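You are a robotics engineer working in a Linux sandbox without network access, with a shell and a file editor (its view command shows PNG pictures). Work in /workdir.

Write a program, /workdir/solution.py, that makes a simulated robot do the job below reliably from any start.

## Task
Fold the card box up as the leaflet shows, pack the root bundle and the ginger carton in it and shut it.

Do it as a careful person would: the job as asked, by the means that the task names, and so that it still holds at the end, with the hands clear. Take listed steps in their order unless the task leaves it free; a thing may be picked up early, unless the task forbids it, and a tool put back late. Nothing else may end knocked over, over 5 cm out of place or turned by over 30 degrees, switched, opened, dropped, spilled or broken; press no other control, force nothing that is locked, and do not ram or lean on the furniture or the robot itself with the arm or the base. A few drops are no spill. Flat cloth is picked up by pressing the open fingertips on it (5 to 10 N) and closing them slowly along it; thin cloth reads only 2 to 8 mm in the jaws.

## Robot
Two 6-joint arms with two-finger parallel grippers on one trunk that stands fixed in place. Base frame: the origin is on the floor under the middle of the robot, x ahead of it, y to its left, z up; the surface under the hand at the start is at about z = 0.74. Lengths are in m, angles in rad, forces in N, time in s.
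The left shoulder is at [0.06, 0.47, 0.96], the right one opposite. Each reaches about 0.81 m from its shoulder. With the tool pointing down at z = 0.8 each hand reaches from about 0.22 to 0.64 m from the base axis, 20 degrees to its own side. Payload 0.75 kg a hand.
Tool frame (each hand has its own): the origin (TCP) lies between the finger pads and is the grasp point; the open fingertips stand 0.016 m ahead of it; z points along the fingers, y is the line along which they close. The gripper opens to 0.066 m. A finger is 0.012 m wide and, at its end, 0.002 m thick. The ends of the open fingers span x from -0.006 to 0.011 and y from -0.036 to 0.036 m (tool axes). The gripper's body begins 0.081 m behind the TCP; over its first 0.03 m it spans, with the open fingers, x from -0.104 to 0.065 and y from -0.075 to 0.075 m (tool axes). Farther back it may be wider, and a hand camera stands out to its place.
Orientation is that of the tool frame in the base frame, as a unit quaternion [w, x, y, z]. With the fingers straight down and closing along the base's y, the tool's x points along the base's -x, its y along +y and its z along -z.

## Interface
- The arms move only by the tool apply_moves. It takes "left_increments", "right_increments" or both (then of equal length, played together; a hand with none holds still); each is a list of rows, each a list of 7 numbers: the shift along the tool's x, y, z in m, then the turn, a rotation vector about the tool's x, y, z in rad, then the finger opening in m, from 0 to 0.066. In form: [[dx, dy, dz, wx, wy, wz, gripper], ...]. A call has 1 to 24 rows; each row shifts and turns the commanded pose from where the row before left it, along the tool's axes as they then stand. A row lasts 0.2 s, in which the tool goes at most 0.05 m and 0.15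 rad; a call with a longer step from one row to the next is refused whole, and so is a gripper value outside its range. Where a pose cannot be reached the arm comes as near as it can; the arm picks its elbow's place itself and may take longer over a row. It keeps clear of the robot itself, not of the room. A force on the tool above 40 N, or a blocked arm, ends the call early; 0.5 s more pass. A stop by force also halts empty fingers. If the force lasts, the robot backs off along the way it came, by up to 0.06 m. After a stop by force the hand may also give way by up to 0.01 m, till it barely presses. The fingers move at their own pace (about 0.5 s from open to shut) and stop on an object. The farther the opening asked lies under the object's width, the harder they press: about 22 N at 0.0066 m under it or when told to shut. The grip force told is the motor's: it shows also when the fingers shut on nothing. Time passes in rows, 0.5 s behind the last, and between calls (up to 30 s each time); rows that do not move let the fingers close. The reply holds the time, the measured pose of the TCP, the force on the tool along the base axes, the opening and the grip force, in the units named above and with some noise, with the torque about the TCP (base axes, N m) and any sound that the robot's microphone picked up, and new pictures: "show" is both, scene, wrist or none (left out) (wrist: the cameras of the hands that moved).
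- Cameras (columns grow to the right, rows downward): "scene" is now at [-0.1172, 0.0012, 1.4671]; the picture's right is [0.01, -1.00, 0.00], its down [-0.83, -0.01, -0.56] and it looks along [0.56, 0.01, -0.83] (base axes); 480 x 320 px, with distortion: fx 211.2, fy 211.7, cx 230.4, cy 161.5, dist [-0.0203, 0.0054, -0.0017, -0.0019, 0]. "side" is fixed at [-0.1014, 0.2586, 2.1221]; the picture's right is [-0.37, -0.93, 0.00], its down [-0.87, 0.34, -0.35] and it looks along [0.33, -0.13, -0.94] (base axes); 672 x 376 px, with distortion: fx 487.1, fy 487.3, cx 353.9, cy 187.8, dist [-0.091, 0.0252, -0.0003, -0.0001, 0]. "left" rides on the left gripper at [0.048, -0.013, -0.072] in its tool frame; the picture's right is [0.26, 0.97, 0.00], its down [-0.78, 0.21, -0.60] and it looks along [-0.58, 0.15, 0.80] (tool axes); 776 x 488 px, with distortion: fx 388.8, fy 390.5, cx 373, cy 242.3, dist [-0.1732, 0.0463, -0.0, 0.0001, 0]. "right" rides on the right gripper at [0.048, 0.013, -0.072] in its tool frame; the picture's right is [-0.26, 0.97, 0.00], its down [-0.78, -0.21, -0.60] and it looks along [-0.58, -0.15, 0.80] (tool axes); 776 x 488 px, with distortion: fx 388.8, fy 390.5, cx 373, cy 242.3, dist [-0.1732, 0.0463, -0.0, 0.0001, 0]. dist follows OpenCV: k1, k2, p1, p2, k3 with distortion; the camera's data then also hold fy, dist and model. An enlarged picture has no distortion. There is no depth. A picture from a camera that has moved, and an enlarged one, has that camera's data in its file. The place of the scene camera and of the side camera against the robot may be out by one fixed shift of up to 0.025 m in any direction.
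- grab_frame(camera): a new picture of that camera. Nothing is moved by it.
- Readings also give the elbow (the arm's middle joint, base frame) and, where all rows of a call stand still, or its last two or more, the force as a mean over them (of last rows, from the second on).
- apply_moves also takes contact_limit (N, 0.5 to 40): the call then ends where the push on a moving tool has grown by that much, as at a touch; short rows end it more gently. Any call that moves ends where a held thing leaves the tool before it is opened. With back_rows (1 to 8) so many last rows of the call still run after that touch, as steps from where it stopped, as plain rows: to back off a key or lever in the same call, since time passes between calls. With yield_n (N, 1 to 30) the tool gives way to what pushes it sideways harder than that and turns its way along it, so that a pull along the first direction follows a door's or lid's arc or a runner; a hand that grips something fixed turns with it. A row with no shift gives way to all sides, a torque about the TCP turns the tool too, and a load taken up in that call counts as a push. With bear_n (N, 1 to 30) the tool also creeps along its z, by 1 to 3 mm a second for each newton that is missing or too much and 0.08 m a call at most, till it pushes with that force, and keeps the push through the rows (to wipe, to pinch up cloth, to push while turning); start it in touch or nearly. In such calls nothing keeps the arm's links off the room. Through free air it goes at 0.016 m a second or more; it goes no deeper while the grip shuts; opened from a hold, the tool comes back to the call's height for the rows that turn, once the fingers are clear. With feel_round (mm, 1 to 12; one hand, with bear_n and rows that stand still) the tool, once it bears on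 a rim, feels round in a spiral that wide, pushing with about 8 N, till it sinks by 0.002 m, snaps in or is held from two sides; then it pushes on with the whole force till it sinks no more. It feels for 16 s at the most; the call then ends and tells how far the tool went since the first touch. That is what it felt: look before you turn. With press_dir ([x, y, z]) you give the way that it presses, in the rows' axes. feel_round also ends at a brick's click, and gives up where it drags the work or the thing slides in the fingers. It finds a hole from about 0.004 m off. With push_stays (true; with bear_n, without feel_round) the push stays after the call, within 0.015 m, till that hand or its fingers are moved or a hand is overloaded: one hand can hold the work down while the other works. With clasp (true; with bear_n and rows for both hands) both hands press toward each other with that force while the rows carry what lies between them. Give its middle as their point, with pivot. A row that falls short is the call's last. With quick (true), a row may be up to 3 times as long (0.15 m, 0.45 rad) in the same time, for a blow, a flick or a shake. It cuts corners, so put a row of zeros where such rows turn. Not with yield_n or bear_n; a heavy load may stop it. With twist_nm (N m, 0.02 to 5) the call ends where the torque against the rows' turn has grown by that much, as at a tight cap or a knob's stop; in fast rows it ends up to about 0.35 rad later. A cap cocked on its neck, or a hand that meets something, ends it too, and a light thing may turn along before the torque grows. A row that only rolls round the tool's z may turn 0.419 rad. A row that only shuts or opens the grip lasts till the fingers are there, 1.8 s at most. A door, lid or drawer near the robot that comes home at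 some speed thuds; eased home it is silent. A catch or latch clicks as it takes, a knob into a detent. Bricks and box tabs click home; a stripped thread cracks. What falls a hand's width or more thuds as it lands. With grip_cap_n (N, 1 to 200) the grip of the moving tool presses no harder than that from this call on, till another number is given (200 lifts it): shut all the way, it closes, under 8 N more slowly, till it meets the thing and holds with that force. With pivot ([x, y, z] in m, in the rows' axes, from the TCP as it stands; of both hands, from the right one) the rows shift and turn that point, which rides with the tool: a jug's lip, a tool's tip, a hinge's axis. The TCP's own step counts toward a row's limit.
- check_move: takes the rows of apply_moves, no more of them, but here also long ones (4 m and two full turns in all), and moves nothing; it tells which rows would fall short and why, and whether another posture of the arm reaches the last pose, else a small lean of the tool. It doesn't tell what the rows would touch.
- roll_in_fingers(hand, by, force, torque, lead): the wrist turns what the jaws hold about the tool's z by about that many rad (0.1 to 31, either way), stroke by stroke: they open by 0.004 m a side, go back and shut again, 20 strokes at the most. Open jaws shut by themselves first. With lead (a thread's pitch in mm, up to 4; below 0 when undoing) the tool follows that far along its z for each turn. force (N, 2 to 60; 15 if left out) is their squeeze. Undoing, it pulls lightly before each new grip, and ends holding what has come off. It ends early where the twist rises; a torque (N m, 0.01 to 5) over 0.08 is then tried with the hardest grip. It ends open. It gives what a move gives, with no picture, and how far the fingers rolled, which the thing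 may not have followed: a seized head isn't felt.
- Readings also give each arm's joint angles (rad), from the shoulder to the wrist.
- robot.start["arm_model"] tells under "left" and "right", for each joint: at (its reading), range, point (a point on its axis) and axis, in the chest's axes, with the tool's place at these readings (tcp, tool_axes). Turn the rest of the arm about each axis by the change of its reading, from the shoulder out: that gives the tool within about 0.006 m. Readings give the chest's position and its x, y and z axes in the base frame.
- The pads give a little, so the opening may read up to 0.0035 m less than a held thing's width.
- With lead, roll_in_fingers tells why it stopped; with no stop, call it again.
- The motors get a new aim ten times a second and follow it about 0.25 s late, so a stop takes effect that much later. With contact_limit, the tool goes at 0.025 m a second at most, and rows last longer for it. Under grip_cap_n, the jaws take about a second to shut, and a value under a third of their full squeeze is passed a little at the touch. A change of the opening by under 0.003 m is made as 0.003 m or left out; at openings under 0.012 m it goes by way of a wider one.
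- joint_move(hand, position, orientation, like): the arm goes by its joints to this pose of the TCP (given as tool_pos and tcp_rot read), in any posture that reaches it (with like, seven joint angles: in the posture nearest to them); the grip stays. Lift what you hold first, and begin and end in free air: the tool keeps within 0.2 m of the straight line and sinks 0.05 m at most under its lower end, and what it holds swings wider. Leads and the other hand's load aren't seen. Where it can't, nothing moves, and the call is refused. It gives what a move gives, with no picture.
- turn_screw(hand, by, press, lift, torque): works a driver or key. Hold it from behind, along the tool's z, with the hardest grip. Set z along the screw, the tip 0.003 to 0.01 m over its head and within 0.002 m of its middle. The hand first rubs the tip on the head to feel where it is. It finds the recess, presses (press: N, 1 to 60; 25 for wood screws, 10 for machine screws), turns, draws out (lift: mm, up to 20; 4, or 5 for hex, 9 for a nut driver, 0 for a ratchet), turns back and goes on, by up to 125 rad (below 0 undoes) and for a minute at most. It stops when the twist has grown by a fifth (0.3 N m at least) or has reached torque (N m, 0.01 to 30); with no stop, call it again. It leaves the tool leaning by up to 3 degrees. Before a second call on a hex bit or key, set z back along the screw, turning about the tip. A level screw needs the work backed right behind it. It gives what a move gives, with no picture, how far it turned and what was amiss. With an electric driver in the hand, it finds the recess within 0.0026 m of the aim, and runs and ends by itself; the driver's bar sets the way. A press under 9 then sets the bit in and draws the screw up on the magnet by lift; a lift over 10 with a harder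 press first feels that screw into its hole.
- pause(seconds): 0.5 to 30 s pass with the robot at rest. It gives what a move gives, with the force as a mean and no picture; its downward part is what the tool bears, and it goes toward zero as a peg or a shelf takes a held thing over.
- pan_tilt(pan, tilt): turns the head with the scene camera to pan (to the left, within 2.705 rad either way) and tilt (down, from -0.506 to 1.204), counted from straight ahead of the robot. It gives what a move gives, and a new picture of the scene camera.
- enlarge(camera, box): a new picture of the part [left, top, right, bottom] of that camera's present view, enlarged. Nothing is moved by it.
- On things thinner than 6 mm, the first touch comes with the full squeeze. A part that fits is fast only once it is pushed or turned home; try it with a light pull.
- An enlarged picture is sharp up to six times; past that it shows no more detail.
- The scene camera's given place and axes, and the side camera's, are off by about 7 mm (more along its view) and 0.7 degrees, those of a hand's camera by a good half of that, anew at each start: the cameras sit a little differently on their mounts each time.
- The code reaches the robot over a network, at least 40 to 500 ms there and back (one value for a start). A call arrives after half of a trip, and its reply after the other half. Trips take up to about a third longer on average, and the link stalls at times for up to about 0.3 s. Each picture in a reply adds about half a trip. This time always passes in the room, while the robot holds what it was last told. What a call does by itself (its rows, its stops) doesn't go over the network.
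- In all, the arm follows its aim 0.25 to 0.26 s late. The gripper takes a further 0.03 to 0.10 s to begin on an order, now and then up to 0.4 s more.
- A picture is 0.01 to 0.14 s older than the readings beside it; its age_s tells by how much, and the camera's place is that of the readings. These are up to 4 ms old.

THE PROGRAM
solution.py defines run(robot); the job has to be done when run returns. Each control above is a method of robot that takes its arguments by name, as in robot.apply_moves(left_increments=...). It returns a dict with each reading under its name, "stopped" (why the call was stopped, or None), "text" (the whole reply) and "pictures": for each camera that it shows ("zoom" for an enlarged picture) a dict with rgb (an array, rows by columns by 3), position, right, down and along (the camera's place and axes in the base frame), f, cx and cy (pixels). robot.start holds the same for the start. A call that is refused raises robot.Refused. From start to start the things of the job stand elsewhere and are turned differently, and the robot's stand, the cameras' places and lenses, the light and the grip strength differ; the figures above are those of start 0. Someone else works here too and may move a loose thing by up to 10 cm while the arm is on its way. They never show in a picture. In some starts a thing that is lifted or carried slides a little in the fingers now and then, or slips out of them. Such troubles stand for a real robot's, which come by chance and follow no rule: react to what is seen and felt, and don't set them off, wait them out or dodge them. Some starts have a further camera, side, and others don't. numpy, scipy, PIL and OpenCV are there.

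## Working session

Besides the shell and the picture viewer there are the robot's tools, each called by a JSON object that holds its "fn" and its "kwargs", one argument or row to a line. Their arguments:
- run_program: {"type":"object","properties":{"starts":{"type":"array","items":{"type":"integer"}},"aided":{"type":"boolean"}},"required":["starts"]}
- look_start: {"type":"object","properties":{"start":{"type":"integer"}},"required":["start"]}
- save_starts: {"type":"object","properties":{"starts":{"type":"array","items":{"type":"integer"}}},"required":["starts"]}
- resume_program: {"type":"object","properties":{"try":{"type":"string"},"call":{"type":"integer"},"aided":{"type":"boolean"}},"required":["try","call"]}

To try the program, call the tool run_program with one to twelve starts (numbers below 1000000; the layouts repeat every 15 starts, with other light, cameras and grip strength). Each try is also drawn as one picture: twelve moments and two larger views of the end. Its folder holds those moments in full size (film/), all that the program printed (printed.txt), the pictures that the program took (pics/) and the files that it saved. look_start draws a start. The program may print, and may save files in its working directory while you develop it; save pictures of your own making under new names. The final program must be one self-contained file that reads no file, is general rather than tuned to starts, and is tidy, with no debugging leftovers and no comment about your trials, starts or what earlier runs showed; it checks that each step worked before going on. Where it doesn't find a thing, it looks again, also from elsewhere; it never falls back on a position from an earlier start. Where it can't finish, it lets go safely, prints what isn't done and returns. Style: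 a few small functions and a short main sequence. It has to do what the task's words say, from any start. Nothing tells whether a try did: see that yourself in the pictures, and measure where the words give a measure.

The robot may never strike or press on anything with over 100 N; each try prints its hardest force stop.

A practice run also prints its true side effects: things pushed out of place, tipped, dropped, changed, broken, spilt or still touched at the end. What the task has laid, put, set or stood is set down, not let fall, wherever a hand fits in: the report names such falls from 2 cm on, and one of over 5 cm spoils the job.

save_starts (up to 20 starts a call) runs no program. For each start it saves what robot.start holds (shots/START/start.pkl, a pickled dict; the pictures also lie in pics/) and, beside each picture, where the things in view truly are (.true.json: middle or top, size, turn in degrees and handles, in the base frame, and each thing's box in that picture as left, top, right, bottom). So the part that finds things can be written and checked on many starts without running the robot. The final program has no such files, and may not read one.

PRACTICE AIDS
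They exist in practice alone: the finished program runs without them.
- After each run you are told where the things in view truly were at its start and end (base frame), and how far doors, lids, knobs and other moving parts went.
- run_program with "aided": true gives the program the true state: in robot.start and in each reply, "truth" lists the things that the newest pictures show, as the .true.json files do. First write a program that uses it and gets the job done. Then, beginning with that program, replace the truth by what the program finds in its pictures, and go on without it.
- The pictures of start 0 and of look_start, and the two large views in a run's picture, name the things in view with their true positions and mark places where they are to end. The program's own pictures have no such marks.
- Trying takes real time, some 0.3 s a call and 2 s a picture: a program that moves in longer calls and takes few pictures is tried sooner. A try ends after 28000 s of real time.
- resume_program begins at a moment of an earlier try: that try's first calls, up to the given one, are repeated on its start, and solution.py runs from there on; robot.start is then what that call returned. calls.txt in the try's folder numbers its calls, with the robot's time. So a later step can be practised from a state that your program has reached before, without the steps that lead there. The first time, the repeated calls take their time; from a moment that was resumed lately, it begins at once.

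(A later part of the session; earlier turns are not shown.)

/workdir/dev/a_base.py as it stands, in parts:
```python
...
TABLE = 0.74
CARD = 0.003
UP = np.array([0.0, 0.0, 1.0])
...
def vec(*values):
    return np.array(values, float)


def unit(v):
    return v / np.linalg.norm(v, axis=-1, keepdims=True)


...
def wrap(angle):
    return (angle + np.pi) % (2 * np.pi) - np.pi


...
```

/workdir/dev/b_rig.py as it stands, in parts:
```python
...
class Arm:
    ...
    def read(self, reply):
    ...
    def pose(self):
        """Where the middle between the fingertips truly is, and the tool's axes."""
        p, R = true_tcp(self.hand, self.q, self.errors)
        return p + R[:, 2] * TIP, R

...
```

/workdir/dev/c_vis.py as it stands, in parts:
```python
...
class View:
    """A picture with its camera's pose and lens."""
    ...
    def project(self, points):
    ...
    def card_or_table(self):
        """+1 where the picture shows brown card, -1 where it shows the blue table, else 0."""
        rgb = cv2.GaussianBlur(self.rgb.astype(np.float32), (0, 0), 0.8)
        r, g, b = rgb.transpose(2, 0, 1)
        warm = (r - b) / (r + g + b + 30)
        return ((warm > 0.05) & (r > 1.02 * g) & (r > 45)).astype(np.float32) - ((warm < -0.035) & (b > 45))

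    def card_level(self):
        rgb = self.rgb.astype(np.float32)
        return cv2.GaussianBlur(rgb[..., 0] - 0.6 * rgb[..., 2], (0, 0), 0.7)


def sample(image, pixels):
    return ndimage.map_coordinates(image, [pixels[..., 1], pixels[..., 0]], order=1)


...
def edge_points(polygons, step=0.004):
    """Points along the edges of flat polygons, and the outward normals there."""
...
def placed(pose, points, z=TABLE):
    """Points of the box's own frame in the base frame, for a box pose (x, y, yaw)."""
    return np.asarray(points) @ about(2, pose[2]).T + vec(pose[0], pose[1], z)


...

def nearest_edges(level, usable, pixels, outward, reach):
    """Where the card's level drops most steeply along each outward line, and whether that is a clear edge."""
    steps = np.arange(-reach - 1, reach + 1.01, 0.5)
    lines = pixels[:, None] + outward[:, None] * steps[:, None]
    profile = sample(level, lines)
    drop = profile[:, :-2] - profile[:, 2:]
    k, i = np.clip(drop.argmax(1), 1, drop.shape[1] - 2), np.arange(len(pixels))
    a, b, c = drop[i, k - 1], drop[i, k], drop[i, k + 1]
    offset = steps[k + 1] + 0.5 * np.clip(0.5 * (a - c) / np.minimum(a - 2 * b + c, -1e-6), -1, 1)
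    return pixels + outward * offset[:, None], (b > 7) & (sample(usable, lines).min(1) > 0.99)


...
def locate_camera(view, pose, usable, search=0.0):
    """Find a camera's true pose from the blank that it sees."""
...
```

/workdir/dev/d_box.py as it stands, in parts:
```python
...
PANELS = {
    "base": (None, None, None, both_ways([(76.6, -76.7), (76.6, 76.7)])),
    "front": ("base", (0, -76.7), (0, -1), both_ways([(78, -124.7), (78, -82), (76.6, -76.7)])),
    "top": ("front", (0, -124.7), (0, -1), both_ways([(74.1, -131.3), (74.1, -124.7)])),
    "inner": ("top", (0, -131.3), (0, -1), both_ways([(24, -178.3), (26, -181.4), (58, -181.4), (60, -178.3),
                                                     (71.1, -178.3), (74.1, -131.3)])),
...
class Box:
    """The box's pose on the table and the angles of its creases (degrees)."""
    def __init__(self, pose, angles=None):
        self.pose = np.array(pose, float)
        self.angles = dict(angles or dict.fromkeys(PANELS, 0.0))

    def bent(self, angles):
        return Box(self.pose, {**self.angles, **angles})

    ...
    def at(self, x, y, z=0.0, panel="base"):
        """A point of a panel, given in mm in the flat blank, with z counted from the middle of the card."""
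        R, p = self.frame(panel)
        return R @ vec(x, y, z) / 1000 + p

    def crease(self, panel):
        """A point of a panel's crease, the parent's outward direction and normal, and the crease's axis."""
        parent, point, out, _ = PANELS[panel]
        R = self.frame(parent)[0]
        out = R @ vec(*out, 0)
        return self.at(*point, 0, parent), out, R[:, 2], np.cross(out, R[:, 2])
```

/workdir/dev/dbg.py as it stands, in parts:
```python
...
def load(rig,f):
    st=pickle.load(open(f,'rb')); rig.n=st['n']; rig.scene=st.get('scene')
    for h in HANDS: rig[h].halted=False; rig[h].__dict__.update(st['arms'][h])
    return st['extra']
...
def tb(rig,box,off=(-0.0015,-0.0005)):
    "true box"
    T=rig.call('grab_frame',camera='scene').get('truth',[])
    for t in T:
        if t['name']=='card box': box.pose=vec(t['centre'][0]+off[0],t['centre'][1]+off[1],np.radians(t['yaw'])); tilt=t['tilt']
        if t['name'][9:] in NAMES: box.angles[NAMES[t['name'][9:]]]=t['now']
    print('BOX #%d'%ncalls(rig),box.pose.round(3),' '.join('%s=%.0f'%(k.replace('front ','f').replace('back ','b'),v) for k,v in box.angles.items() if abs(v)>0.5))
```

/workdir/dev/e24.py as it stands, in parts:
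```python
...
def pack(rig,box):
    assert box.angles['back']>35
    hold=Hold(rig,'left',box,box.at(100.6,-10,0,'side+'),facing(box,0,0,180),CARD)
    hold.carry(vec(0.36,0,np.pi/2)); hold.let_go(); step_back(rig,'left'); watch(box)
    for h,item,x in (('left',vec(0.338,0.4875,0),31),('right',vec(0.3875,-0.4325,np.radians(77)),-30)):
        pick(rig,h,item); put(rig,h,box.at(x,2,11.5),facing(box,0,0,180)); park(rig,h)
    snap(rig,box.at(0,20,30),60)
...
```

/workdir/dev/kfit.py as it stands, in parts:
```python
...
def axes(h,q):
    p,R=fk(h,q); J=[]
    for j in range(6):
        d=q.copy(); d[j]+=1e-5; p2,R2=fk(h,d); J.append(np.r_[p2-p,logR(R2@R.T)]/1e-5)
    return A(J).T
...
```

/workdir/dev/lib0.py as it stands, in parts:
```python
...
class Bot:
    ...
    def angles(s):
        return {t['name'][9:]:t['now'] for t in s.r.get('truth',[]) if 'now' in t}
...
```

```bash
cd /workdir/dev; mkdir -p v1; cp [a-h]_*.py dbg.py v1/; cat > e_see.py <<'E'


# ---------------------------------------------------------------- finding the box and the items

ITEM = np.array([(x, y, z) for x in (-0.055, 0.055) for y in (-0.025, 0.025) for z in (0.0, 0.022)])
MAP_MIDDLE = vec(140, 200)
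PANEL_MAP = np.zeros((530, 281), np.uint8)      # the flat blank's panels by number, a pixel to a millimetre
for number, (*_, outline) in enumerate(PANELS.values()):
    cv2.fillPoly(PANEL_MAP, [np.int32((outline + MAP_MIDDLE) * 8)], number + 1, shift=3)
RIMS = [edge_points([np.array(outline) / 1000], 0.005) for *_, outline in PANELS.values()]
RIM, RIM_NORMAL = (np.concatenate(part) for part in zip(*RIMS))
RIM_PANEL = np.concatenate([[number] * len(points) for number, (points, _) in enumerate(RIMS)])


def search(view, colours, solids, yaws, near, cell=0.004):
    """Try a thing at every place on the table and at these turns; solids(pose) gives its convex parts' corners.
    Returns for each place how well it matches the picture, and the poses."""
    z, half = TABLE + CARD, int(max(np.linalg.norm(s[:, :2], axis=1).max() for s in solids(np.zeros(3))) / cell) + 25
    xs, ys = np.arange(0.12 - half * cell, 0.72 + half * cell, cell), np.arange(-0.66 - half * cell, 0.66 + half * cell, cell)
    grid = np.stack(np.broadcast_arrays(xs[:, None], ys[None], z), -1)
    top = np.float32(sample(colours, view.project(grid)) * ((xs > 0.08) & (xs < 0.85))[:, None])
    scores = []
    for yaw in yaws:
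        shape = np.zeros((2 * half + 1,) * 2, np.uint8)
        for solid in solids(vec(*near[:2], yaw)):
            shadow = view.position + (solid - view.position) * (z - view.position[2]) / (solid[:, 2:] - view.position[2])
            corners = ((shadow[:, :2] - near[:2]) / cell + half)[:, ::-1]
            cv2.fillConvexPoly(shape, cv2.convexHull(np.int32(np.round(corners * 8))), 1, shift=3)
        template = 2.0 * shape - cv2.dilate(shape, np.ones((9, 9))) - 0.7 * cv2.erode(shape, np.ones((9, 9)))
        template = cv2.GaussianBlur(np.float32(template / np.abs(template).sum()), (0, 0), 1)
        scores.append(cv2.matchTemplate(top, template, cv2.TM_CCORR))
    places = grid[half:-half, half:-half, :2]
    return np.max(scores, 0).ravel(), np.dstack([places, yaws[np.argmax(scores, 0)]]).reshape(-1, 3)


def search_box(view, box, swing):
    """The box's rough pose, wherever it is, turned by up to so many degrees."""
    scores, poses = search(view, view.card_or_table(), lambda pose: Box(pose, box.angles).solids(),
                           box.pose[2] + np.radians(np.arange(-swing, swing, 3)), box.pose)
    return Box(poses[scores.argmax()], box.angles), scores.max()


def search_items(view, box, near, cell=0.004):
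    """Poses of the items that lie on the table beside the box, the best match first."""
    colours = view.things_or_table()
    for solid in box.solids():
        cv2.fillConvexPoly(colours, cv2.convexHull(np.int32(view.project(solid))), -0.2)
    scores, poses = search(view, colours, lambda pose: [placed(pose, ITEM)], np.radians(np.arange(0, 180, 3)), near, cell)
    items = []
    while scores.max() > 0.3 and len(items) < 4:
        items.append(np.r_[poses[scores.argmax()], scores.max()])
        scores[np.linalg.norm(poses[:, :2] - items[-1][:2], axis=1) < 0.06] = 0
    return items


def on_panels(box, numbers, points):
    """Points of the flat blank where their panels have taken them, and those panels' axes."""
    R, p = (np.array(part)[numbers] for part in zip(*map(box.frame, PANELS)))
    return np.einsum("nij,nj->ni", R, points) + p, R


def card_behind(view, box, points):
    """How far behind each point the camera's ray first meets the card."""
    distance = np.linalg.norm(points - view.position, axis=1)
    nearest = np.full(len(points), np.inf)
    for number, (R, p) in enumerate(map(box.frame, PANELS)):
        eye, rays = R.T @ (view.position - p), (points - view.position) @ R / distance[:, None]
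        way = -eye[2] / (rays[:, 2] + 1e-9)
        x, y = np.int32(np.clip((eye + rays * way[:, None])[:, :2] * 1000 + MAP_MIDDLE + 0.5, 0, (280, 529))).T
        nearest = np.where((PANEL_MAP[y, x] == number + 1) & (way > 0), np.minimum(nearest, way), nearest)
    return nearest - distance


class Edges:
    """The edges of the box that a camera should see, against the table or against other card."""

    def __init__(self, view, box):
        points, R = on_panels(box, RIM_PANEL, RIM)
        out, face = np.einsum("nij,nj->ni", R, RIM_NORMAL), R[:, :, 2]
        aside = unit(np.cross(np.cross(face, out), points - view.position))
        aside *= np.sign((aside * out).sum(1))[:, None]
        lift = np.sign((aside * face).sum(1))[:, None] * CARD / 2
        behind = card_behind(view, box, points + face * lift + aside * 0.002)
        seen = (card_behind(view, box, points - out * 0.001) > -0.005) & (behind > 0.006)
        self.view, self.on_table = view, np.isinf(behind[seen])
        self.numbers, self.points = RIM_PANEL[seen], (RIM + UP * lift)[seen]
        self.pixels = self.draw(box)
        along = view.project((points + face * lift + np.cross(face, out) * 0.001)[seen]) - self.pixels
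        self.millimetre = view.project((points + face * lift + aside * 0.001)[seen]) - self.pixels
        self.outward = unit(np.c_[along[:, 1], -along[:, 0]] + 1e-9)
        self.outward *= np.sign((self.outward * self.millimetre).sum(1))[:, None]

    def draw(self, box):
        return self.view.project(on_panels(box, self.numbers, self.points)[0])

    def beside(self, image, millimetres, pixels=None):
        """An image's values so far inside and outside of each edge."""
        pixels = self.pixels if pixels is None else pixels
        return (sample(image, pixels + self.millimetre * way) for way in (-millimetres, millimetres))


class Looks:
    """What one picture says about the box."""

    def __init__(self, view):
        self.view, self.colours, self.level = view, view.card_or_table(), view.card_level()
        self.shade = cv2.GaussianBlur(np.log(view.rgb[..., 0] + np.float32(20)), (0, 0), 0.7) * 150

    def evidence(self, box):
        """How much of the box's edges and of its area the picture bears out."""
        edges = Edges(self.view, box)
        (inside, outside), (near, far) = edges.beside(self.colours, 2.5), edges.beside(self.shade, 1.2)
        lines = np.where(edges.on_table, (inside - outside) / 2, np.minimum(np.abs(near - far) / 25, 1) - 0.25)
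        area = np.zeros(self.colours.shape, np.uint8)
        for solid in box.solids():
            cv2.fillConvexPoly(area, cv2.convexHull(np.int32(self.view.project(solid) * 8)), 1, shift=3)
        return lines.sum() + (self.colours * area).sum() / (edges.millimetre ** 2).sum(1).mean() / 50

    def agreement(self, box):
        """The share of the box's outline that is in view, and the share of that which lies where it should."""
        edges = Edges(self.view, box)
        inside, outside = (side[edges.on_table] for side in edges.beside(self.colours, 3))
        known = (np.abs(inside) > 0.5) & (np.abs(outside) > 0.5)
        return known.mean(), np.sum(inside - outside > 1.5) / max(known.sum(), 1)

    def shift(self, box):
        """Move the whole box onto the card in the picture."""
        edges = Edges(self.view, box)
        for width in (10, 4):
            blurred = cv2.GaussianBlur(self.colours, (0, 0), 0.7 * width * np.abs(edges.millimetre).sum(1).mean())

            def misfit(pose):
                inside, outside = edges.beside(blurred, width, edges.draw(Box(pose, box.angles)))
                return np.r_[(1 - inside)[edges.on_table], (1 + outside)[edges.on_table], (pose - box.pose) / (0.02, 0.02, 0.1)]

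            box = Box(least_squares(misfit, box.pose, x_scale=(0.02, 0.02, 0.1), max_nfev=15).x, box.angles)
        return box

    def settle(self, box, panels):
        """Fit the pose and some angles to the nearest edges."""
        spread = np.r_[0.01, 0.01, 0.05, [8] * len(panels)]
        for reach in (4, 2.5):
            edges, start = Edges(self.view, box), np.r_[box.pose, [box.angles[panel] for panel in panels]]
            inside, outside = edges.beside(self.colours, 4)
            found, good = nearest_edges(self.level, edges.pixels, edges.outward, reach)
            good &= edges.on_table & (inside > 0.5) & (outside < -0.5)
            contrast = np.sign(np.subtract(*edges.beside(self.shade, 1.5)))
            for sign in (1, -1):
                inner, clear = nearest_edges(self.shade * sign, edges.pixels, edges.outward, reach / 2)
                clear &= ~edges.on_table & (contrast == sign) & (inside > 0.5) & (outside > 0.5)
                found[clear], good = inner[clear], good | clear
            weight = good * np.where(edges.on_table, 1, 0.4)

            def model(x):
                return Box(x[:3], {**box.angles, **dict(zip(panels, x[3:]))})

            box = model(least_squares(
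                lambda x: np.r_[((edges.draw(model(x)) - found) * edges.outward).sum(1) * weight, 0.5 * (x - start) / spread],
                start, loss="cauchy", f_scale=reach / 5, x_scale=spread, max_nfev=15).x)
        return box

    def fit(self, box, hoped):
        """Fit the box's pose and the angles that have changed, whether or not they came out as hoped."""
        guesses = [self.settle(self.shift(guess), []) for guess in [box.bent(hoped)] + [box] * bool(hoped)]
        for i, guess in enumerate(guesses):
            for panel in hoped:
                guess = max((guess.bent({panel: angle}) for angle in range(-24, 125, 4)), key=self.evidence)
            guesses[i] = self.settle(guess, list(hoped))
        return max(guesses, key=self.evidence)
E
python3 - <<'E'
s=open('d_box.py').read()
s=s.replace('''        self.angles = dict(angles or dict.fromkeys(PANELS, 0.0))
''','''        self.angles = dict(angles or dict.fromkeys(PANELS, 0.0))
''')
s=s.replace('''    def crease(self, panel):''','''    def solids(self):
        """The corners of each panel."""
        return [np.array([(x, y, z) for x, y in PANELS[panel][3] for z in (-1.5, 1.5)]) / 1000 @ R.T + p
                for panel, (R, p) in zip(PANELS, map(self.frame, PANELS))]

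    def crease(self, panel):''')
open('d_box.py','w').write(s)
s=open('c_vis.py').read()
s=s.replace('''    def card_level(self):''','''    def things_or_table(self):
        """The same, with white and yellow counted like card."""
        r, g, b = cv2.GaussianBlur(self.rgb.astype(np.float32), (0, 0), 0.8).transpose(2, 0, 1)
        return np.where((r > 140) & (r > 0.98 * b), np.float32(1), self.card_or_table())

    def card_level(self):''')
s=s.replace("def nearest_edges(level, usable, pixels, outward, reach):","def nearest_edges(level, pixels, outward, reach, usable=None):")
s=s.replace("(b > 7) & (sample(usable, lines).min(1) > 0.99)","(b > 7) & (usable is None or sample(usable, lines).min(1) > 0.99)")
s=s.replace("nearest_edges(level, usable, pixels, outward, reach)","nearest_edges(level, pixels, outward, reach, usable)")
open('c_vis.py','w').write(s)
E
cat > lib.py <<'E'
import glob,json,pickle,time,sys
for f in sorted(glob.glob('/workdir/dev/[a-h]_*.py')): exec(compile(open(f).read(),f,'exec'))
np.set_printoptions(precision=4, suppress=True, linewidth=170)
def pic(f):
    d=json.load(open(f[:-4]+'.json')); d['rgb']=cv2.imread(f)[...,::-1].copy(); return d
def drawn(view,box,scale=2):
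    im=cv2.resize(view.rgb[...,::-1].copy(),None,fx=scale,fy=scale,interpolation=cv2.INTER_CUBIC); e=Edges(view,box)
    for p,t in zip(e.pixels,e.on_table): cv2.circle(im,tuple(np.int32(((p+.5)*scale-.5)*8)),8,(0,0,255) if t else (0,255,0),-1,shift=3)
    return im
E
cat > /tmp/t.py <<'E'
exec(open('/workdir/dev/lib.py').read())
for n,(*_,o) in PANELS.items(): assert cv2.contourArea(np.float32(o),True)>0,n
for i in list(range(15))+list(range(1015,1030)):
    v=View(pic('/workdir/shots/%d/pics/000_scene.png'%i)); T={t['name']:t for t in json.load(open('/workdir/shots/%d/pics/000_scene.true.json'%i))['things']}
    t0=time.time(); b,sc=search_box(v,Box(vec(0.38,0,0)),180); t1=time.time()
    t=T['card box']; tb=Box(vec(*t['centre'][:2],np.radians(t['yaw'])))
    v2=locate_camera(v,tb.pose,np.ones(v.rgb.shape[:2],np.float32),search=0.03)[0]
    t2=time.time(); it=search_items(v2,tb,vec(0.4,0,0)); t3=time.time()
    o=''
    for p in it:
        u=min((T[n] for n in('root bundle','ginger carton') if n in T),key=lambda u:np.hypot(*(p[:2]-u['centre'][:2])))
        o+=' | %s %.2f %s %.0f'%(u['name'][0],p[3],np.round((p[:2]-u['centre'][:2])*1000),(np.degrees(p[2])-u['yaw']+90)%180-90)
    print(i,'%.2f'%sc,np.round((b.pose[:2]-tb.pose[:2])*1000),'%.0f'%np.degrees(wrap(b.pose[2]-tb.pose[2])),'%.1fs %.1fs'%(t1-t0,t3-t2),o)
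E
python3 /tmp/t.py
```

```text
0 0.73 [11. 25.] 1 0.5s 0.1s  | r 0.74 [-1.  3.] 1 | g 0.68 [-1. -8.] 4 | r 0.33 [199. -93.] -44 | g 0.33 [163.   4.] -83
1 0.76 [-12.  -4.] 0 0.4s 0.1s  | r 0.69 [-5.  2.] 1 | g 0.63 [-2. -4.] 4 | g 0.32 [ 370. -172.] -44 | r 0.31 [283.  -2.] 49
2 0.79 [5. 7.] 0 0.4s 0.1s  | g 0.79 [ 1. -7.] -3 | r 0.61 [2. 6.] 8 | g 0.37 [-47.  29.] 0 | g 0.32 [ 49. -43.] -3
3 0.66 [ 12. -27.] 0 0.5s 0.1s  | r 0.72 [-2.  0.] -2 | g 0.72 [ 2. -3.] -5 | r 0.36 [202.  36.] 43 | g 0.36 [-58.   5.] -5
4 0.74 [ -6. -14.] 1 0.5s 0.1s  | r 0.75 [0. 3.] 4 | g 0.74 [-1. -7.] 6 | g 0.46 [  59. -143.] 78 | g 0.41 [ 239. -139.] 78
5 0.80 [-15.  17.] 0 0.5s 0.1s  | r 0.74 [0. 2.] -2 | g 0.73 [-1. -4.] 1 | r 0.36 [ 204. -146.] 49 | g 0.33 [  3. -64.] 79
6 0.70 [ 25. -30.] 0 0.4s 0.1s  | r 0.67 [-2.  8.] 12 | g 0.56 [ 2. -5.] 0 | g 0.39 [-122.  -25.] -48 | g 0.35 [-170. -373.] -75
7 0.78 [30.  2.] 1 0.5s 0.1s  | r 0.75 [-2.  6.] 2 | g 0.65 [ 0. -7.] -6 | r 0.34 [ 202. -190.] -34 | r 0.31 [274. 166.] 89
8 0.74 [ 21. -26.] -1 0.6s 0.1s  | r 0.75 [-4.  5.] 3 | g 0.57 [-1. -8.] -8 | g 0.38 [183. -28.] 40 | r 0.33 [ 244. -251.] 18
9 0.78 [-9.  5.] -1 0.5s 0.1s  | g 0.74 [ 2. -5.] 4 | r 0.71 [-3.  0.] -3 | r 0.38 [245.  44.] 21 | g 0.36 [ 10. -77.] 7
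10 0.78 [  3. -23.] 1 0.5s 0.1s  | r 0.71 [2. 8.] 3 | g 0.59 [ 0. -7.] 5 | r 0.40 [270. 284.] 12 | r 0.32 [-54. -16.] 3
11 0.72 [19.  8.] -2 0.5s 0.1s  | r 0.74 [-4.  2.] -3 | g 0.56 [-1.  0.] -4 | g 0.39 [-169.  -76.] 86 | r 0.32 [ 332. -314.] -66
12 0.69 [-23.   3.] -1 0.5s 0.1s  | g 0.75 [ 4. -4.] 2 | r 0.75 [-6.  5.] 5 | r 0.38 [ 346. -115.] 77 | g 0.36 [ 156. -156.] 20
13 0.60 [  3. -10.] 1 0.5s 0.1s  | g 0.73 [-1. -1.] 1 | r 0.72 [0. 4.] -4 | g 0.34 [59. -9.] -2 | r 0.34 [148. -44.] 38
14 0.83 [11. 18.] 1 0.5s 0.1s  | r 0.72 [0. 4.] -2 | g 0.71 [-1. -5.] 2 | g 0.49 [ 51. -37.] -7 | g 0.36 [-53.  27.] -4
1015 0.78 [-5.  5.] 1 0.6s 0.1s  | r 0.74 [2. 4.] 3 | g 0.59 [ 4. -7.] -4 | g 0.42 [-200.    9.] 59 | g 0.32 [-236.   57.] 74
1016 0.72 [-5. 12.] -2 0.6s 0.1s  | r 0.73 [-4.  2.] -6 | g 0.53 [-1.  0.] -4 | g 0.37 [195. -72.] 77 | g 0.37 [-169.  -76.] 77
1017 0.71 [25.  3.] -1 0.6s 0.1s  | g 0.78 [ 4. -4.] 2 | r 0.72 [-6.  5.] 5 | g 0.40 [ -36. -164.] -37 | g 0.39 [ 160. -160.] 20
1018 0.54 [19.  6.] -2 0.6s 0.1s  | r 0.77 [0. 4.] -4 | g 0.62 [-1. -1.] 1 | g 0.41 [ -29. -225.] 76 | g 0.40 [ 155. -225.] 76
1019 0.76 [11. -2.] 1 0.5s 0.1s  | r 0.76 [0. 4.] -2 | g 0.65 [-9. -1.] -1 | g 0.56 [ 43. -33.] -7 | r 0.37 [ 392. -308.] -11
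1020 0.71 [  3. -27.] 1 0.5s 0.1s  | r 0.75 [-1.  3.] 1 | g 0.67 [-1. -4.] 4 | g 0.34 [327.  24.] 4 | g 0.33 [151.  12.] 82
1021 0.75 [ 0. -8.] 0 0.6s 0.1s  | r 0.73 [-5.  2.] 1 | g 0.59 [-2. -4.] 4 | r 0.37 [279.  -6.] 49 | r 0.36 [239. 194.] 49
1022 0.81 [-11.   7.] 0 0.5s 0.1s  | g 0.79 [-3. -3.] 0 | r 0.72 [2. 2.] 2 | r 0.47 [238.  62.] -67 | g 0.37 [ 101. -111.] -81
1023 0.65 [16. -2.] 0 0.5s 0.1s  | r 0.72 [-2.  0.] -8 | g 0.69 [ 2. -3.] -5 | g 0.35 [-58.   5.] -11 | g 0.33 [ 62. -15.] -14
1024 0.73 [-2. 10.] -2 0.5s 0.1s  | r 0.74 [0. 3.] 1 | g 0.70 [-1. -3.] 0 | g 0.42 [  59. -143.] 78 | r 0.37 [256.  79.] -71
1025 0.77 [-11.  25.] 0 0.5s 0.1s  | r 0.76 [0. 2.] 1 | g 0.67 [-5. -4.] -2 | g 0.41 [  7. -64.] 85 | g 0.40 [207. -96.] 10
1026 0.73 [25. 10.] 0 0.5s 0.1s  | g 0.72 [ 2. -5.] 0 | r 0.69 [-2.  8.] 0 | g 0.37 [ 62. -21.] -3 | g 0.34 [-62.   3.] 21
1027 0.77 [38.  6.] 1 0.5s 0.1s  | r 0.73 [-2.  6.] 2 | g 0.65 [ 0. -7.] -6 | r 0.43 [262. 158.] -79 | r 0.32 [ 202. -190.] -31
1028 0.80 [13. -6.] -1 0.5s 0.1s  | r 0.73 [0. 1.] 0 | g 0.70 [ 0. -8.] -7 | r 0.37 [ 344. -191.] 42 | r 0.36 [344. -95.] 63
1029 0.77 [11. -7.] -1 0.6s 0.1s  | g 0.74 [ 2. -5.] 1 | r 0.70 [-3.  0.] -3 | r 0.39 [229.  72.] -84 | g 0.37 [ 10. -77.] 7
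```

```bash
cd /workdir/dev; python3 - <<'E'
s=open('c_vis.py').read()
i=s.index('    def things_or_table'); j=s.index('    def card_level')
s=s[:i]+'''    def things_and_labels(self):
        """From -1 for the table to +1 for whatever lies on it (0 for the dark arms), and the mask of white labels."""
        r, g, b = self.rgb.astype(np.float32).transpose(2, 0, 1)
        blue = np.median(np.append(b[self.card_or_table() < 0], 140))
        things = np.clip(((r - 0.6 * b) / blue - 0.45) / 0.15, -1, 1) * (np.maximum(r, b) > 0.5 * blue)
        return np.float32(things), np.float32((b > 1.1 * blue) & (r > 0.95 * b))

'''+s[j:]
open('c_vis.py','w').write(s)
s=open('e_see.py').read()
s=s.replace("colours = view.things_or_table()","colours, labels = view.things_and_labels()")
s=s.replace('''    while scores.max() > 0.3 and len(items) < 4:
        items.append(np.r_[poses[scores.argmax()], scores.max()])
        scores[np.linalg.norm(poses[:, :2] - items[-1][:2], axis=1) < 0.06] = 0
''','''    while scores.max() > 0.25:
        pose, score = poses[scores.argmax()], scores.max()
        scores[np.linalg.norm(poses[:, :2] - pose[:2], axis=1) < 0.06] = 0
        items.append(np.r_[pose, score,sample(labels, view.project(placed(pose, LABEL))).mean()])
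''')
s=s.replace("MAP_MIDDLE = vec","LABEL = np.array([(x, y, 22) for x in range(-20, 21, 2) for y in range(-18, 19, 2)]) / 1000\nMAP_MIDDLE = vec",1)
open('e_see.py','w').write(s)
E
sed -i "s/o+=' | %s %.2f %s %.0f'%(u\['name'\]\[0\],p\[3\],/o+=' | %s %.2f w%.2f %s %.0f'%(u['name'][0],p[3],p[4],/; s/for p in it:/for p in it[:3]:/; s/print(i,.*/print(i,o)/" /tmp/t.py; python3 /tmp/t.py
```

```text
0  | g 0.77 w0.86 [-1. -4.] 4 | r 0.66 w0.80 [-1.  3.] 4 | r 0.38 w0.97 [191. 271.] 67
1  | g 0.70 w0.74 [-2. -8.] 4 | r 0.62 w0.86 [-5.  2.] -11 | r 0.32 w0.84 [283.   2.] 49
2  | g 0.81 w1.00 [-3. -3.] -3 | r 0.62 w0.90 [2. 6.] 8 | r 0.41 w0.99 [242.  58.] -58
3  | g 0.79 w0.60 [ 2. -3.] -2 | r 0.65 w0.82 [-2.  0.] -8 | r 0.37 w0.89 [202.  40.] 43
4  | g 0.78 w0.86 [-1. -7.] 6 | r 0.68 w0.75 [0. 3.] 1 | r 0.41 w1.00 [ 248. -253.] -65
5  | g 0.80 w0.78 [-1. -4.] 1 | r 0.69 w0.84 [0. 2.] -2 | r 0.37 w0.96 [ 208. -138.] 52
6  | g 0.74 w0.87 [ 2. -5.] 0 | r 0.67 w0.85 [-2.  8.] 3 | g 0.38 w0.17 [ 62. -21.] 0
7  | g 0.74 w0.72 [-4. -7.] -6 | r 0.68 w0.77 [-2.  6.] 2 | r 0.42 w0.96 [ 206. -186.] -34
8  | g 0.73 w0.80 [-1. -8.] 1 | r 0.71 w0.82 [0. 5.] 3 | r 0.33 w1.00 [352. 201.] 78
9  | g 0.77 w0.86 [ 2. -5.] 1 | r 0.65 w0.82 [-7.  4.] -3 | r 0.38 w0.80 [233.  48.] 12
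10  | g 0.68 w0.63 [ 0. -7.] 5 | r 0.63 w0.78 [2. 8.] 3 | r 0.47 w1.00 [266. 284.] 12
11  | r 0.68 w0.85 [-4.  2.] -3 | g 0.66 w0.80 [ 3. -4.] -1 | r 0.40 w0.98 [ 160. -206.] 15
12  | g 0.79 w0.81 [ 4. -4.] 2 | r 0.68 w0.82 [-2.  5.] 5 | r 0.40 w1.00 [202.  37.] -31
13  | g 0.77 w0.73 [-1. -1.] 1 | r 0.64 w0.74 [0. 4.] -10 | g 0.36 w0.28 [59. -9.] -2
14  | g 0.75 w0.80 [-1. -5.] -4 | r 0.67 w0.85 [-4.  4.] -2 | g 0.42 w0.24 [ 51. -37.] -4
1015  | g 0.68 w0.69 [ 0. -7.] -1 | r 0.67 w0.77 [2. 8.] -3 | r 0.38 w1.00 [270. 288.] 15
1016  | r 0.70 w0.84 [-4.  2.] -9 | g 0.63 w0.83 [ 3. -4.] 5 | r 0.38 w1.00 [ 160. -206.] 15
1017  | g 0.79 w0.79 [ 4. -4.] 2 | r 0.65 w0.78 [-2.  1.] 5 | r 0.36 w0.67 [202.  37.] -31
1018  | g 0.77 w0.80 [-1. -1.] 1 | r 0.71 w0.76 [0. 4.] -4 | g 0.36 w0.31 [59. -9.] -2
1019  | g 0.72 w0.81 [-1. -5.] -1 | r 0.71 w0.91 [-4.  4.] -2 | g 0.49 w0.25 [ 51. -37.] -4
1020  | g 0.75 w0.73 [-1. -4.] 4 | r 0.70 w0.77 [-1.  3.] 4 | r 0.34 w0.99 [191. 271.] 70
1021  | r 0.66 w0.82 [-1.  2.] 1 | g 0.66 w0.82 [ 2. -4.] 1 | r 0.38 w0.89 [279.  -2.] 49
1022  | g 0.79 w0.79 [-3. -3.] 0 | r 0.63 w0.77 [2. 2.] -7 | r 0.47 w0.82 [242.  62.] -67
1023  | g 0.76 w0.67 [ 2. -3.] -2 | r 0.64 w0.86 [-2.  0.] -8 | g 0.38 w0.33 [-58.   1.] -2
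1024  | g 0.77 w0.90 [-1. -3.] 0 | r 0.67 w0.72 [0. 7.] 1 | r 0.46 w0.99 [ 248. -249.] -65
1025  | g 0.76 w0.75 [-5. -4.] -2 | r 0.68 w0.77 [0. 6.] 1 | r 0.36 w0.99 [ 212. -142.] 49
1026  | g 0.80 w0.65 [ 2. -5.] 0 | r 0.64 w0.77 [-6.  8.] 3 | g 0.36 w0.35 [-58.  11.] -3
1027  | g 0.74 w0.74 [-4. -7.] -3 | r 0.67 w0.72 [-2.  6.] 2 | r 0.45 w0.99 [266. 162.] -82
1028  | g 0.78 w0.83 [ 0. -8.] 2 | r 0.66 w0.82 [0. 5.] 0 | r 0.42 w0.00 [348. -95.] 63
1029  | g 0.77 w0.84 [ 2. -5.] 1 | r 0.65 w0.69 [1. 0.] -3 | r 0.38 w0.82 [229.  76.] -84
```

```bash
cd /workdir/dev; python3 - <<'E'
s=open('e_see.py').read()
s=s.replace('''    while scores.max() > 0.25:
        pose, score = poses[scores.argmax()], scores.max()
''','''    while scores.max() > 0.48:
        pose = poses[scores.argmax()]
''').replace('''        items.append(np.r_[pose, score,sample(labels, view.project(placed(pose, LABEL))).mean()])
''','''        if sample(labels, view.project(placed(pose, LABEL))).mean() > 0.42:
            items.append(pose)
''')
open('e_see.py','w').write(s)
E
grep BOX ../runs/043_start8/printed.txt; cat > /tmp/t2.py <<'E'
exec(open('/workdir/dev/lib.py').read())
sc=pickle.load(open('/workdir/runs/043_start8/pack.pkl','rb'))['scene']
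A=dict.fromkeys(PANELS,0.)
S={'side+':88,'side-':88}; Ea={k+s:88 for k in('front ear','back ear') for s in '+-'}; F=dict(front=90,top=85,inner=95); W={'wing+':55,'wing-':55}; Fl=dict(flap=98); B=dict(back=46,lid=18)
cases=[('043','209_scene',(0.335,0,-1.57),{},{**S,**{k:-12 for k in Ea}}),('043','279_scene',(0.335,0,-1.57),S,Ea),('043','316_scene',(0.36,0.06,3.14),{**S,**Ea},F),
('043','367_scene',(0.485,0,1.57),{**S,**Ea,**F},W),('043','397_scene',(0.35,0.17,3.14),{**S,**Ea,**F,**W},Fl),('043','425_scene',(0.36,0.09,3.14),{**S,**Ea,**F,**W,**Fl},B),
('043','458_zoom',(0.36,0,1.57),{**S,**Ea,**F,**W,**Fl,**B},{**B,**W}),('045','495_zoom',(0.44,-0.01,1.57),{**S,**Ea,**F,**W,**Fl,**B},{'back':90,'lid':60,'wing+':88,'wing-':88}),
('045','508_zoom',(0.44,-0.01,1.57),{**S,**Ea,**F,**Fl,'back':90,'lid':60,'wing+':88,'wing-':88},dict(lid=90,back=90)),
('045','503_zoom',(0.44,-0.01,1.57),{**S,**Ea,**F,**Fl,'back':90,'lid':60,'wing+':88,'wing-':88},dict(lid=90)),
('044','488_zoom',(0.39,-0.03,1.57),{**S,**Ea,**F,**W,**Fl,**B},{'back':90,'lid':60,'wing+':88,'wing-':88}),
('044','491_zoom',(0.39,-0.03,1.57),{**S,**Ea,**F,**W,**Fl,**B},{'back':90,'lid':60,'wing+':88,'wing-':88})]
ims=[]
for r,n,p,a,h in cases:
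    v=View(pic('/workdir/runs/%s_start8/pics/%s.png'%(r,n)),*sc); t0=time.time(); L=Looks(v)
    b=L.fit(Box(p,{**A,**a}),h); print(r,n,b.pose,{k:round(b.angles[k]) for k in h},np.round(L.agreement(b),2),'%.1fs'%(time.time()-t0))
    if 'scene' in n:
        u=np.int32(v.project(b.at(0,50))); im=drawn(v,b,3)[max(u[1]*3-160,0):,u[0]*3-240:][:320,:480]
    else: im=drawn(v,b,1)
    ims.append(im)
cv2.imwrite('/tmp/a.png',np.vstack([np.hstack(ims[i:i+3]) for i in range(0,12,3)]))
E
python3 /tmp/t2.py
```

```text
BOX #163 [ 0.362 -0.005 -1.606] side+=87 side-=88
BOX #173 [ 0.334 -0.    -1.571] side+=87 side-=88
BOX #238 [ 0.332 -0.    -1.553] side+=87 fear+=88 bear+=88 side-=88 fear-=88 bear-=88
BOX #273 [0.364 0.05  3.142] front=90 top=82 inner=98 side+=87 fear+=88 bear+=88 side-=88 fear-=88 bear-=88
BOX #322 [ 0.486 -0.002  1.588] front=90 top=82 inner=98 side+=87 fear+=88 bear+=88 wing+=57 side-=88 fear-=88 bear-=88 wing-=57
BOX #351 [0.348 0.174 3.142] front=90 top=80 inner=99 flap=95 side+=90 fear+=88 bear+=88 wing+=57 side-=88 fear-=90 bear-=88 wing-=57
BOX #378 [ 0.36   0.094 -3.124] front=90 top=80 inner=99 back=52 lid=16 flap=95 side+=90 fear+=88 bear+=88 wing+=57 side-=88 fear-=90 bear-=88 wing-=57
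BOX #411 [ 0.362 -0.005  1.571] front=90 top=80 inner=99 back=52 lid=16 flap=95 side+=90 fear+=88 bear+=88 wing+=57 side-=88 fear-=90 bear-=88 wing-=57
BOX #438 [0.39  0.042 1.606] front=90 top=80 inner=99 back=52 lid=16 flap=95 side+=90 fear+=88 bear+=88 wing+=31 side-=88 fear-=90 bear-=88 wing-=57
043 209_scene [ 0.3322 -0.0112 -1.5282] {'side+': 94, 'side-': -24, 'front ear+': 76, 'front ear-': -4, 'back ear+': 9, 'back ear-': 4} [0.35 0.04] 2.8s
043 279_scene [ 0.3316 -0.0017 -1.5585] {'front ear+': 82, 'front ear-': 7, 'back ear+': -13, 'back ear-': -22} [0.23 0.  ] 2.0s
043 316_scene [0.3622 0.0502 3.1368] {'front': 90, 'top': 123, 'inner': 80} [0.18 0.  ] 1.6s
043 367_scene [ 0.4811 -0.0049  1.541 ] {'wing+': 40, 'wing-': 45} [0.45 0.  ] 1.2s
043 397_scene [0.3463 0.1738 3.1312] {'flap': 96} [0.32 0.16] 0.7s
043 425_scene [0.3591 0.0936 3.1621] {'back': 45, 'lid': 18} [0.26 0.01] 1.3s
043 458_zoom [ 0.3594 -0.0043  1.5663] {'back': 51, 'lid': 121, 'wing+': 116, 'wing-': 72} [0.84 0.56] 2.2s
045 495_zoom [ 0.4472 -0.0107  1.55  ] {'back': 90, 'lid': 61, 'wing+': 114, 'wing-': 86} [0.64 0.94] 2.2s
045 508_zoom [ 0.4509 -0.0087  1.5342] {'lid': 95, 'back': 81} [0.75 0.93] 1.2s
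045 503_zoom [ 0.4577 -0.0023  1.5616] {'lid': 74} [0.58 0.84] 0.8s
044 488_zoom [ 0.4251 -0.0183  1.5378] {'back': 101, 'lid': 67, 'wing+': 3, 'wing-': 4} [0.73 0.85] 2.1s
044 491_zoom [ 0.3732 -0.0109  1.6274] {'back': 56, 'lid': 4, 'wing+': 92, 'wing-': 4} [0.81 0.  ] 1.8s
```

View /tmp/a.png

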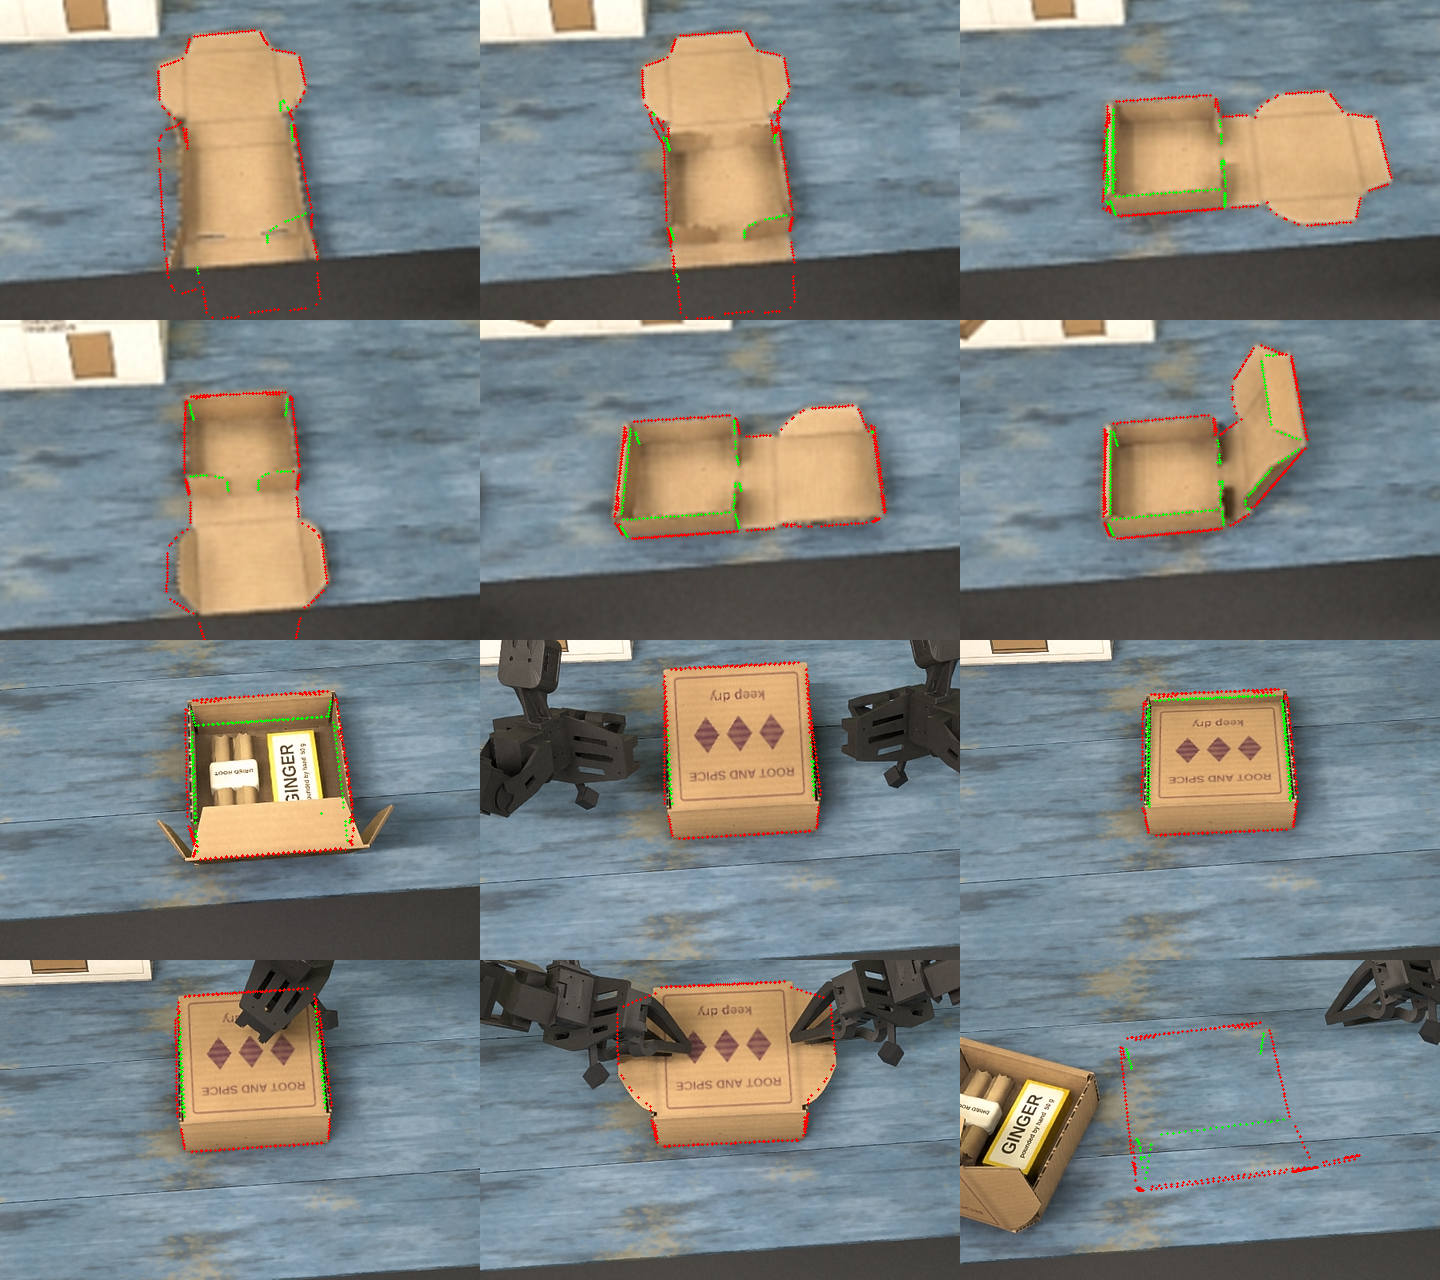

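```bash
cd /workdir/dev; python3 - <<'E'
import json,numpy as np
for i in range(15):
    T={t['name']:t for t in json.load(open('/workdir/shots/%d/pics/000_scene.true.json'%i))['things']}
    o=''
    for n in('root bundle','ginger carton'):
        c=T[n]['centre']; s=np.sign(c[1]); o+=' %s %.2f %.2f yaw %4.0f reach %.2f |'%(n[0],c[0],c[1],T[n]['yaw'],np.hypot(c[0]-.06,c[1]-s*.47))
    print(i,o,T['card box']['centre'][:2],T['card box']['yaw'])
E
```

```text
0  r 0.42 0.34 yaw  -37 reach 0.38 | g 0.38 -0.33 yaw -145 reach 0.35 | [0.341, -0.045] -34.0
1  r 0.35 0.23 yaw -121 reach 0.38 | g 0.35 -0.40 yaw   20 reach 0.29 | [0.344, -0.172] -18.0
2  r 0.47 0.42 yaw  -89 reach 0.41 | g 0.33 -0.30 yaw  144 reach 0.32 | [0.499, 0.013] 9.0
3  r 0.39 0.24 yaw -130 reach 0.40 | g 0.52 -0.23 yaw  176 reach 0.52 | [0.312, -0.005] -72.0
4  r 0.45 0.33 yaw  -25 reach 0.41 | g 0.39 -0.37 yaw   39 reach 0.34 | [0.39, -0.046] 149.0
5  r 0.42 0.53 yaw -148 reach 0.37 | g 0.36 -0.22 yaw -127 reach 0.39 | [0.347, 0.075] -6.0
6  r 0.34 0.50 yaw   -3 reach 0.28 | g 0.46 -0.28 yaw  165 reach 0.44 | [0.327, 0.07] -150.0
7  r 0.43 0.34 yaw  115 reach 0.40 | g 0.38 -0.39 yaw  174 reach 0.33 | [0.378, 0.09] -145.0
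8  r 0.36 0.32 yaw  -51 reach 0.33 | g 0.39 -0.43 yaw   77 reach 0.33 | [0.403, 0.006] -164.0
9  r 0.40 0.12 yaw  165 reach 0.49 | g 0.37 -0.38 yaw  -88 reach 0.33 | [0.373, -0.105] -125.0
10  r 0.34 0.32 yaw   21 reach 0.32 | g 0.59 -0.37 yaw   58 reach 0.54 | [0.457, -0.029] -163.0
11  r 0.38 0.43 yaw -105 reach 0.32 | g 0.51 -0.34 yaw -149 reach 0.47 | [0.377, 0.064] 26.0
12  r 0.36 0.24 yaw  -68 reach 0.38 | g 0.37 -0.26 yaw  -83 reach 0.38 | [0.343, -0.003] -110.0
13  r 0.49 0.33 yaw   52 reach 0.45 | g 0.37 -0.08 yaw   -7 reach 0.50 | [0.285, 0.094] -97.0
14  r 0.32 0.43 yaw -160 reach 0.26 | g 0.45 -0.34 yaw  -29 reach 0.41 | [0.401, 0.038] 8.0
```

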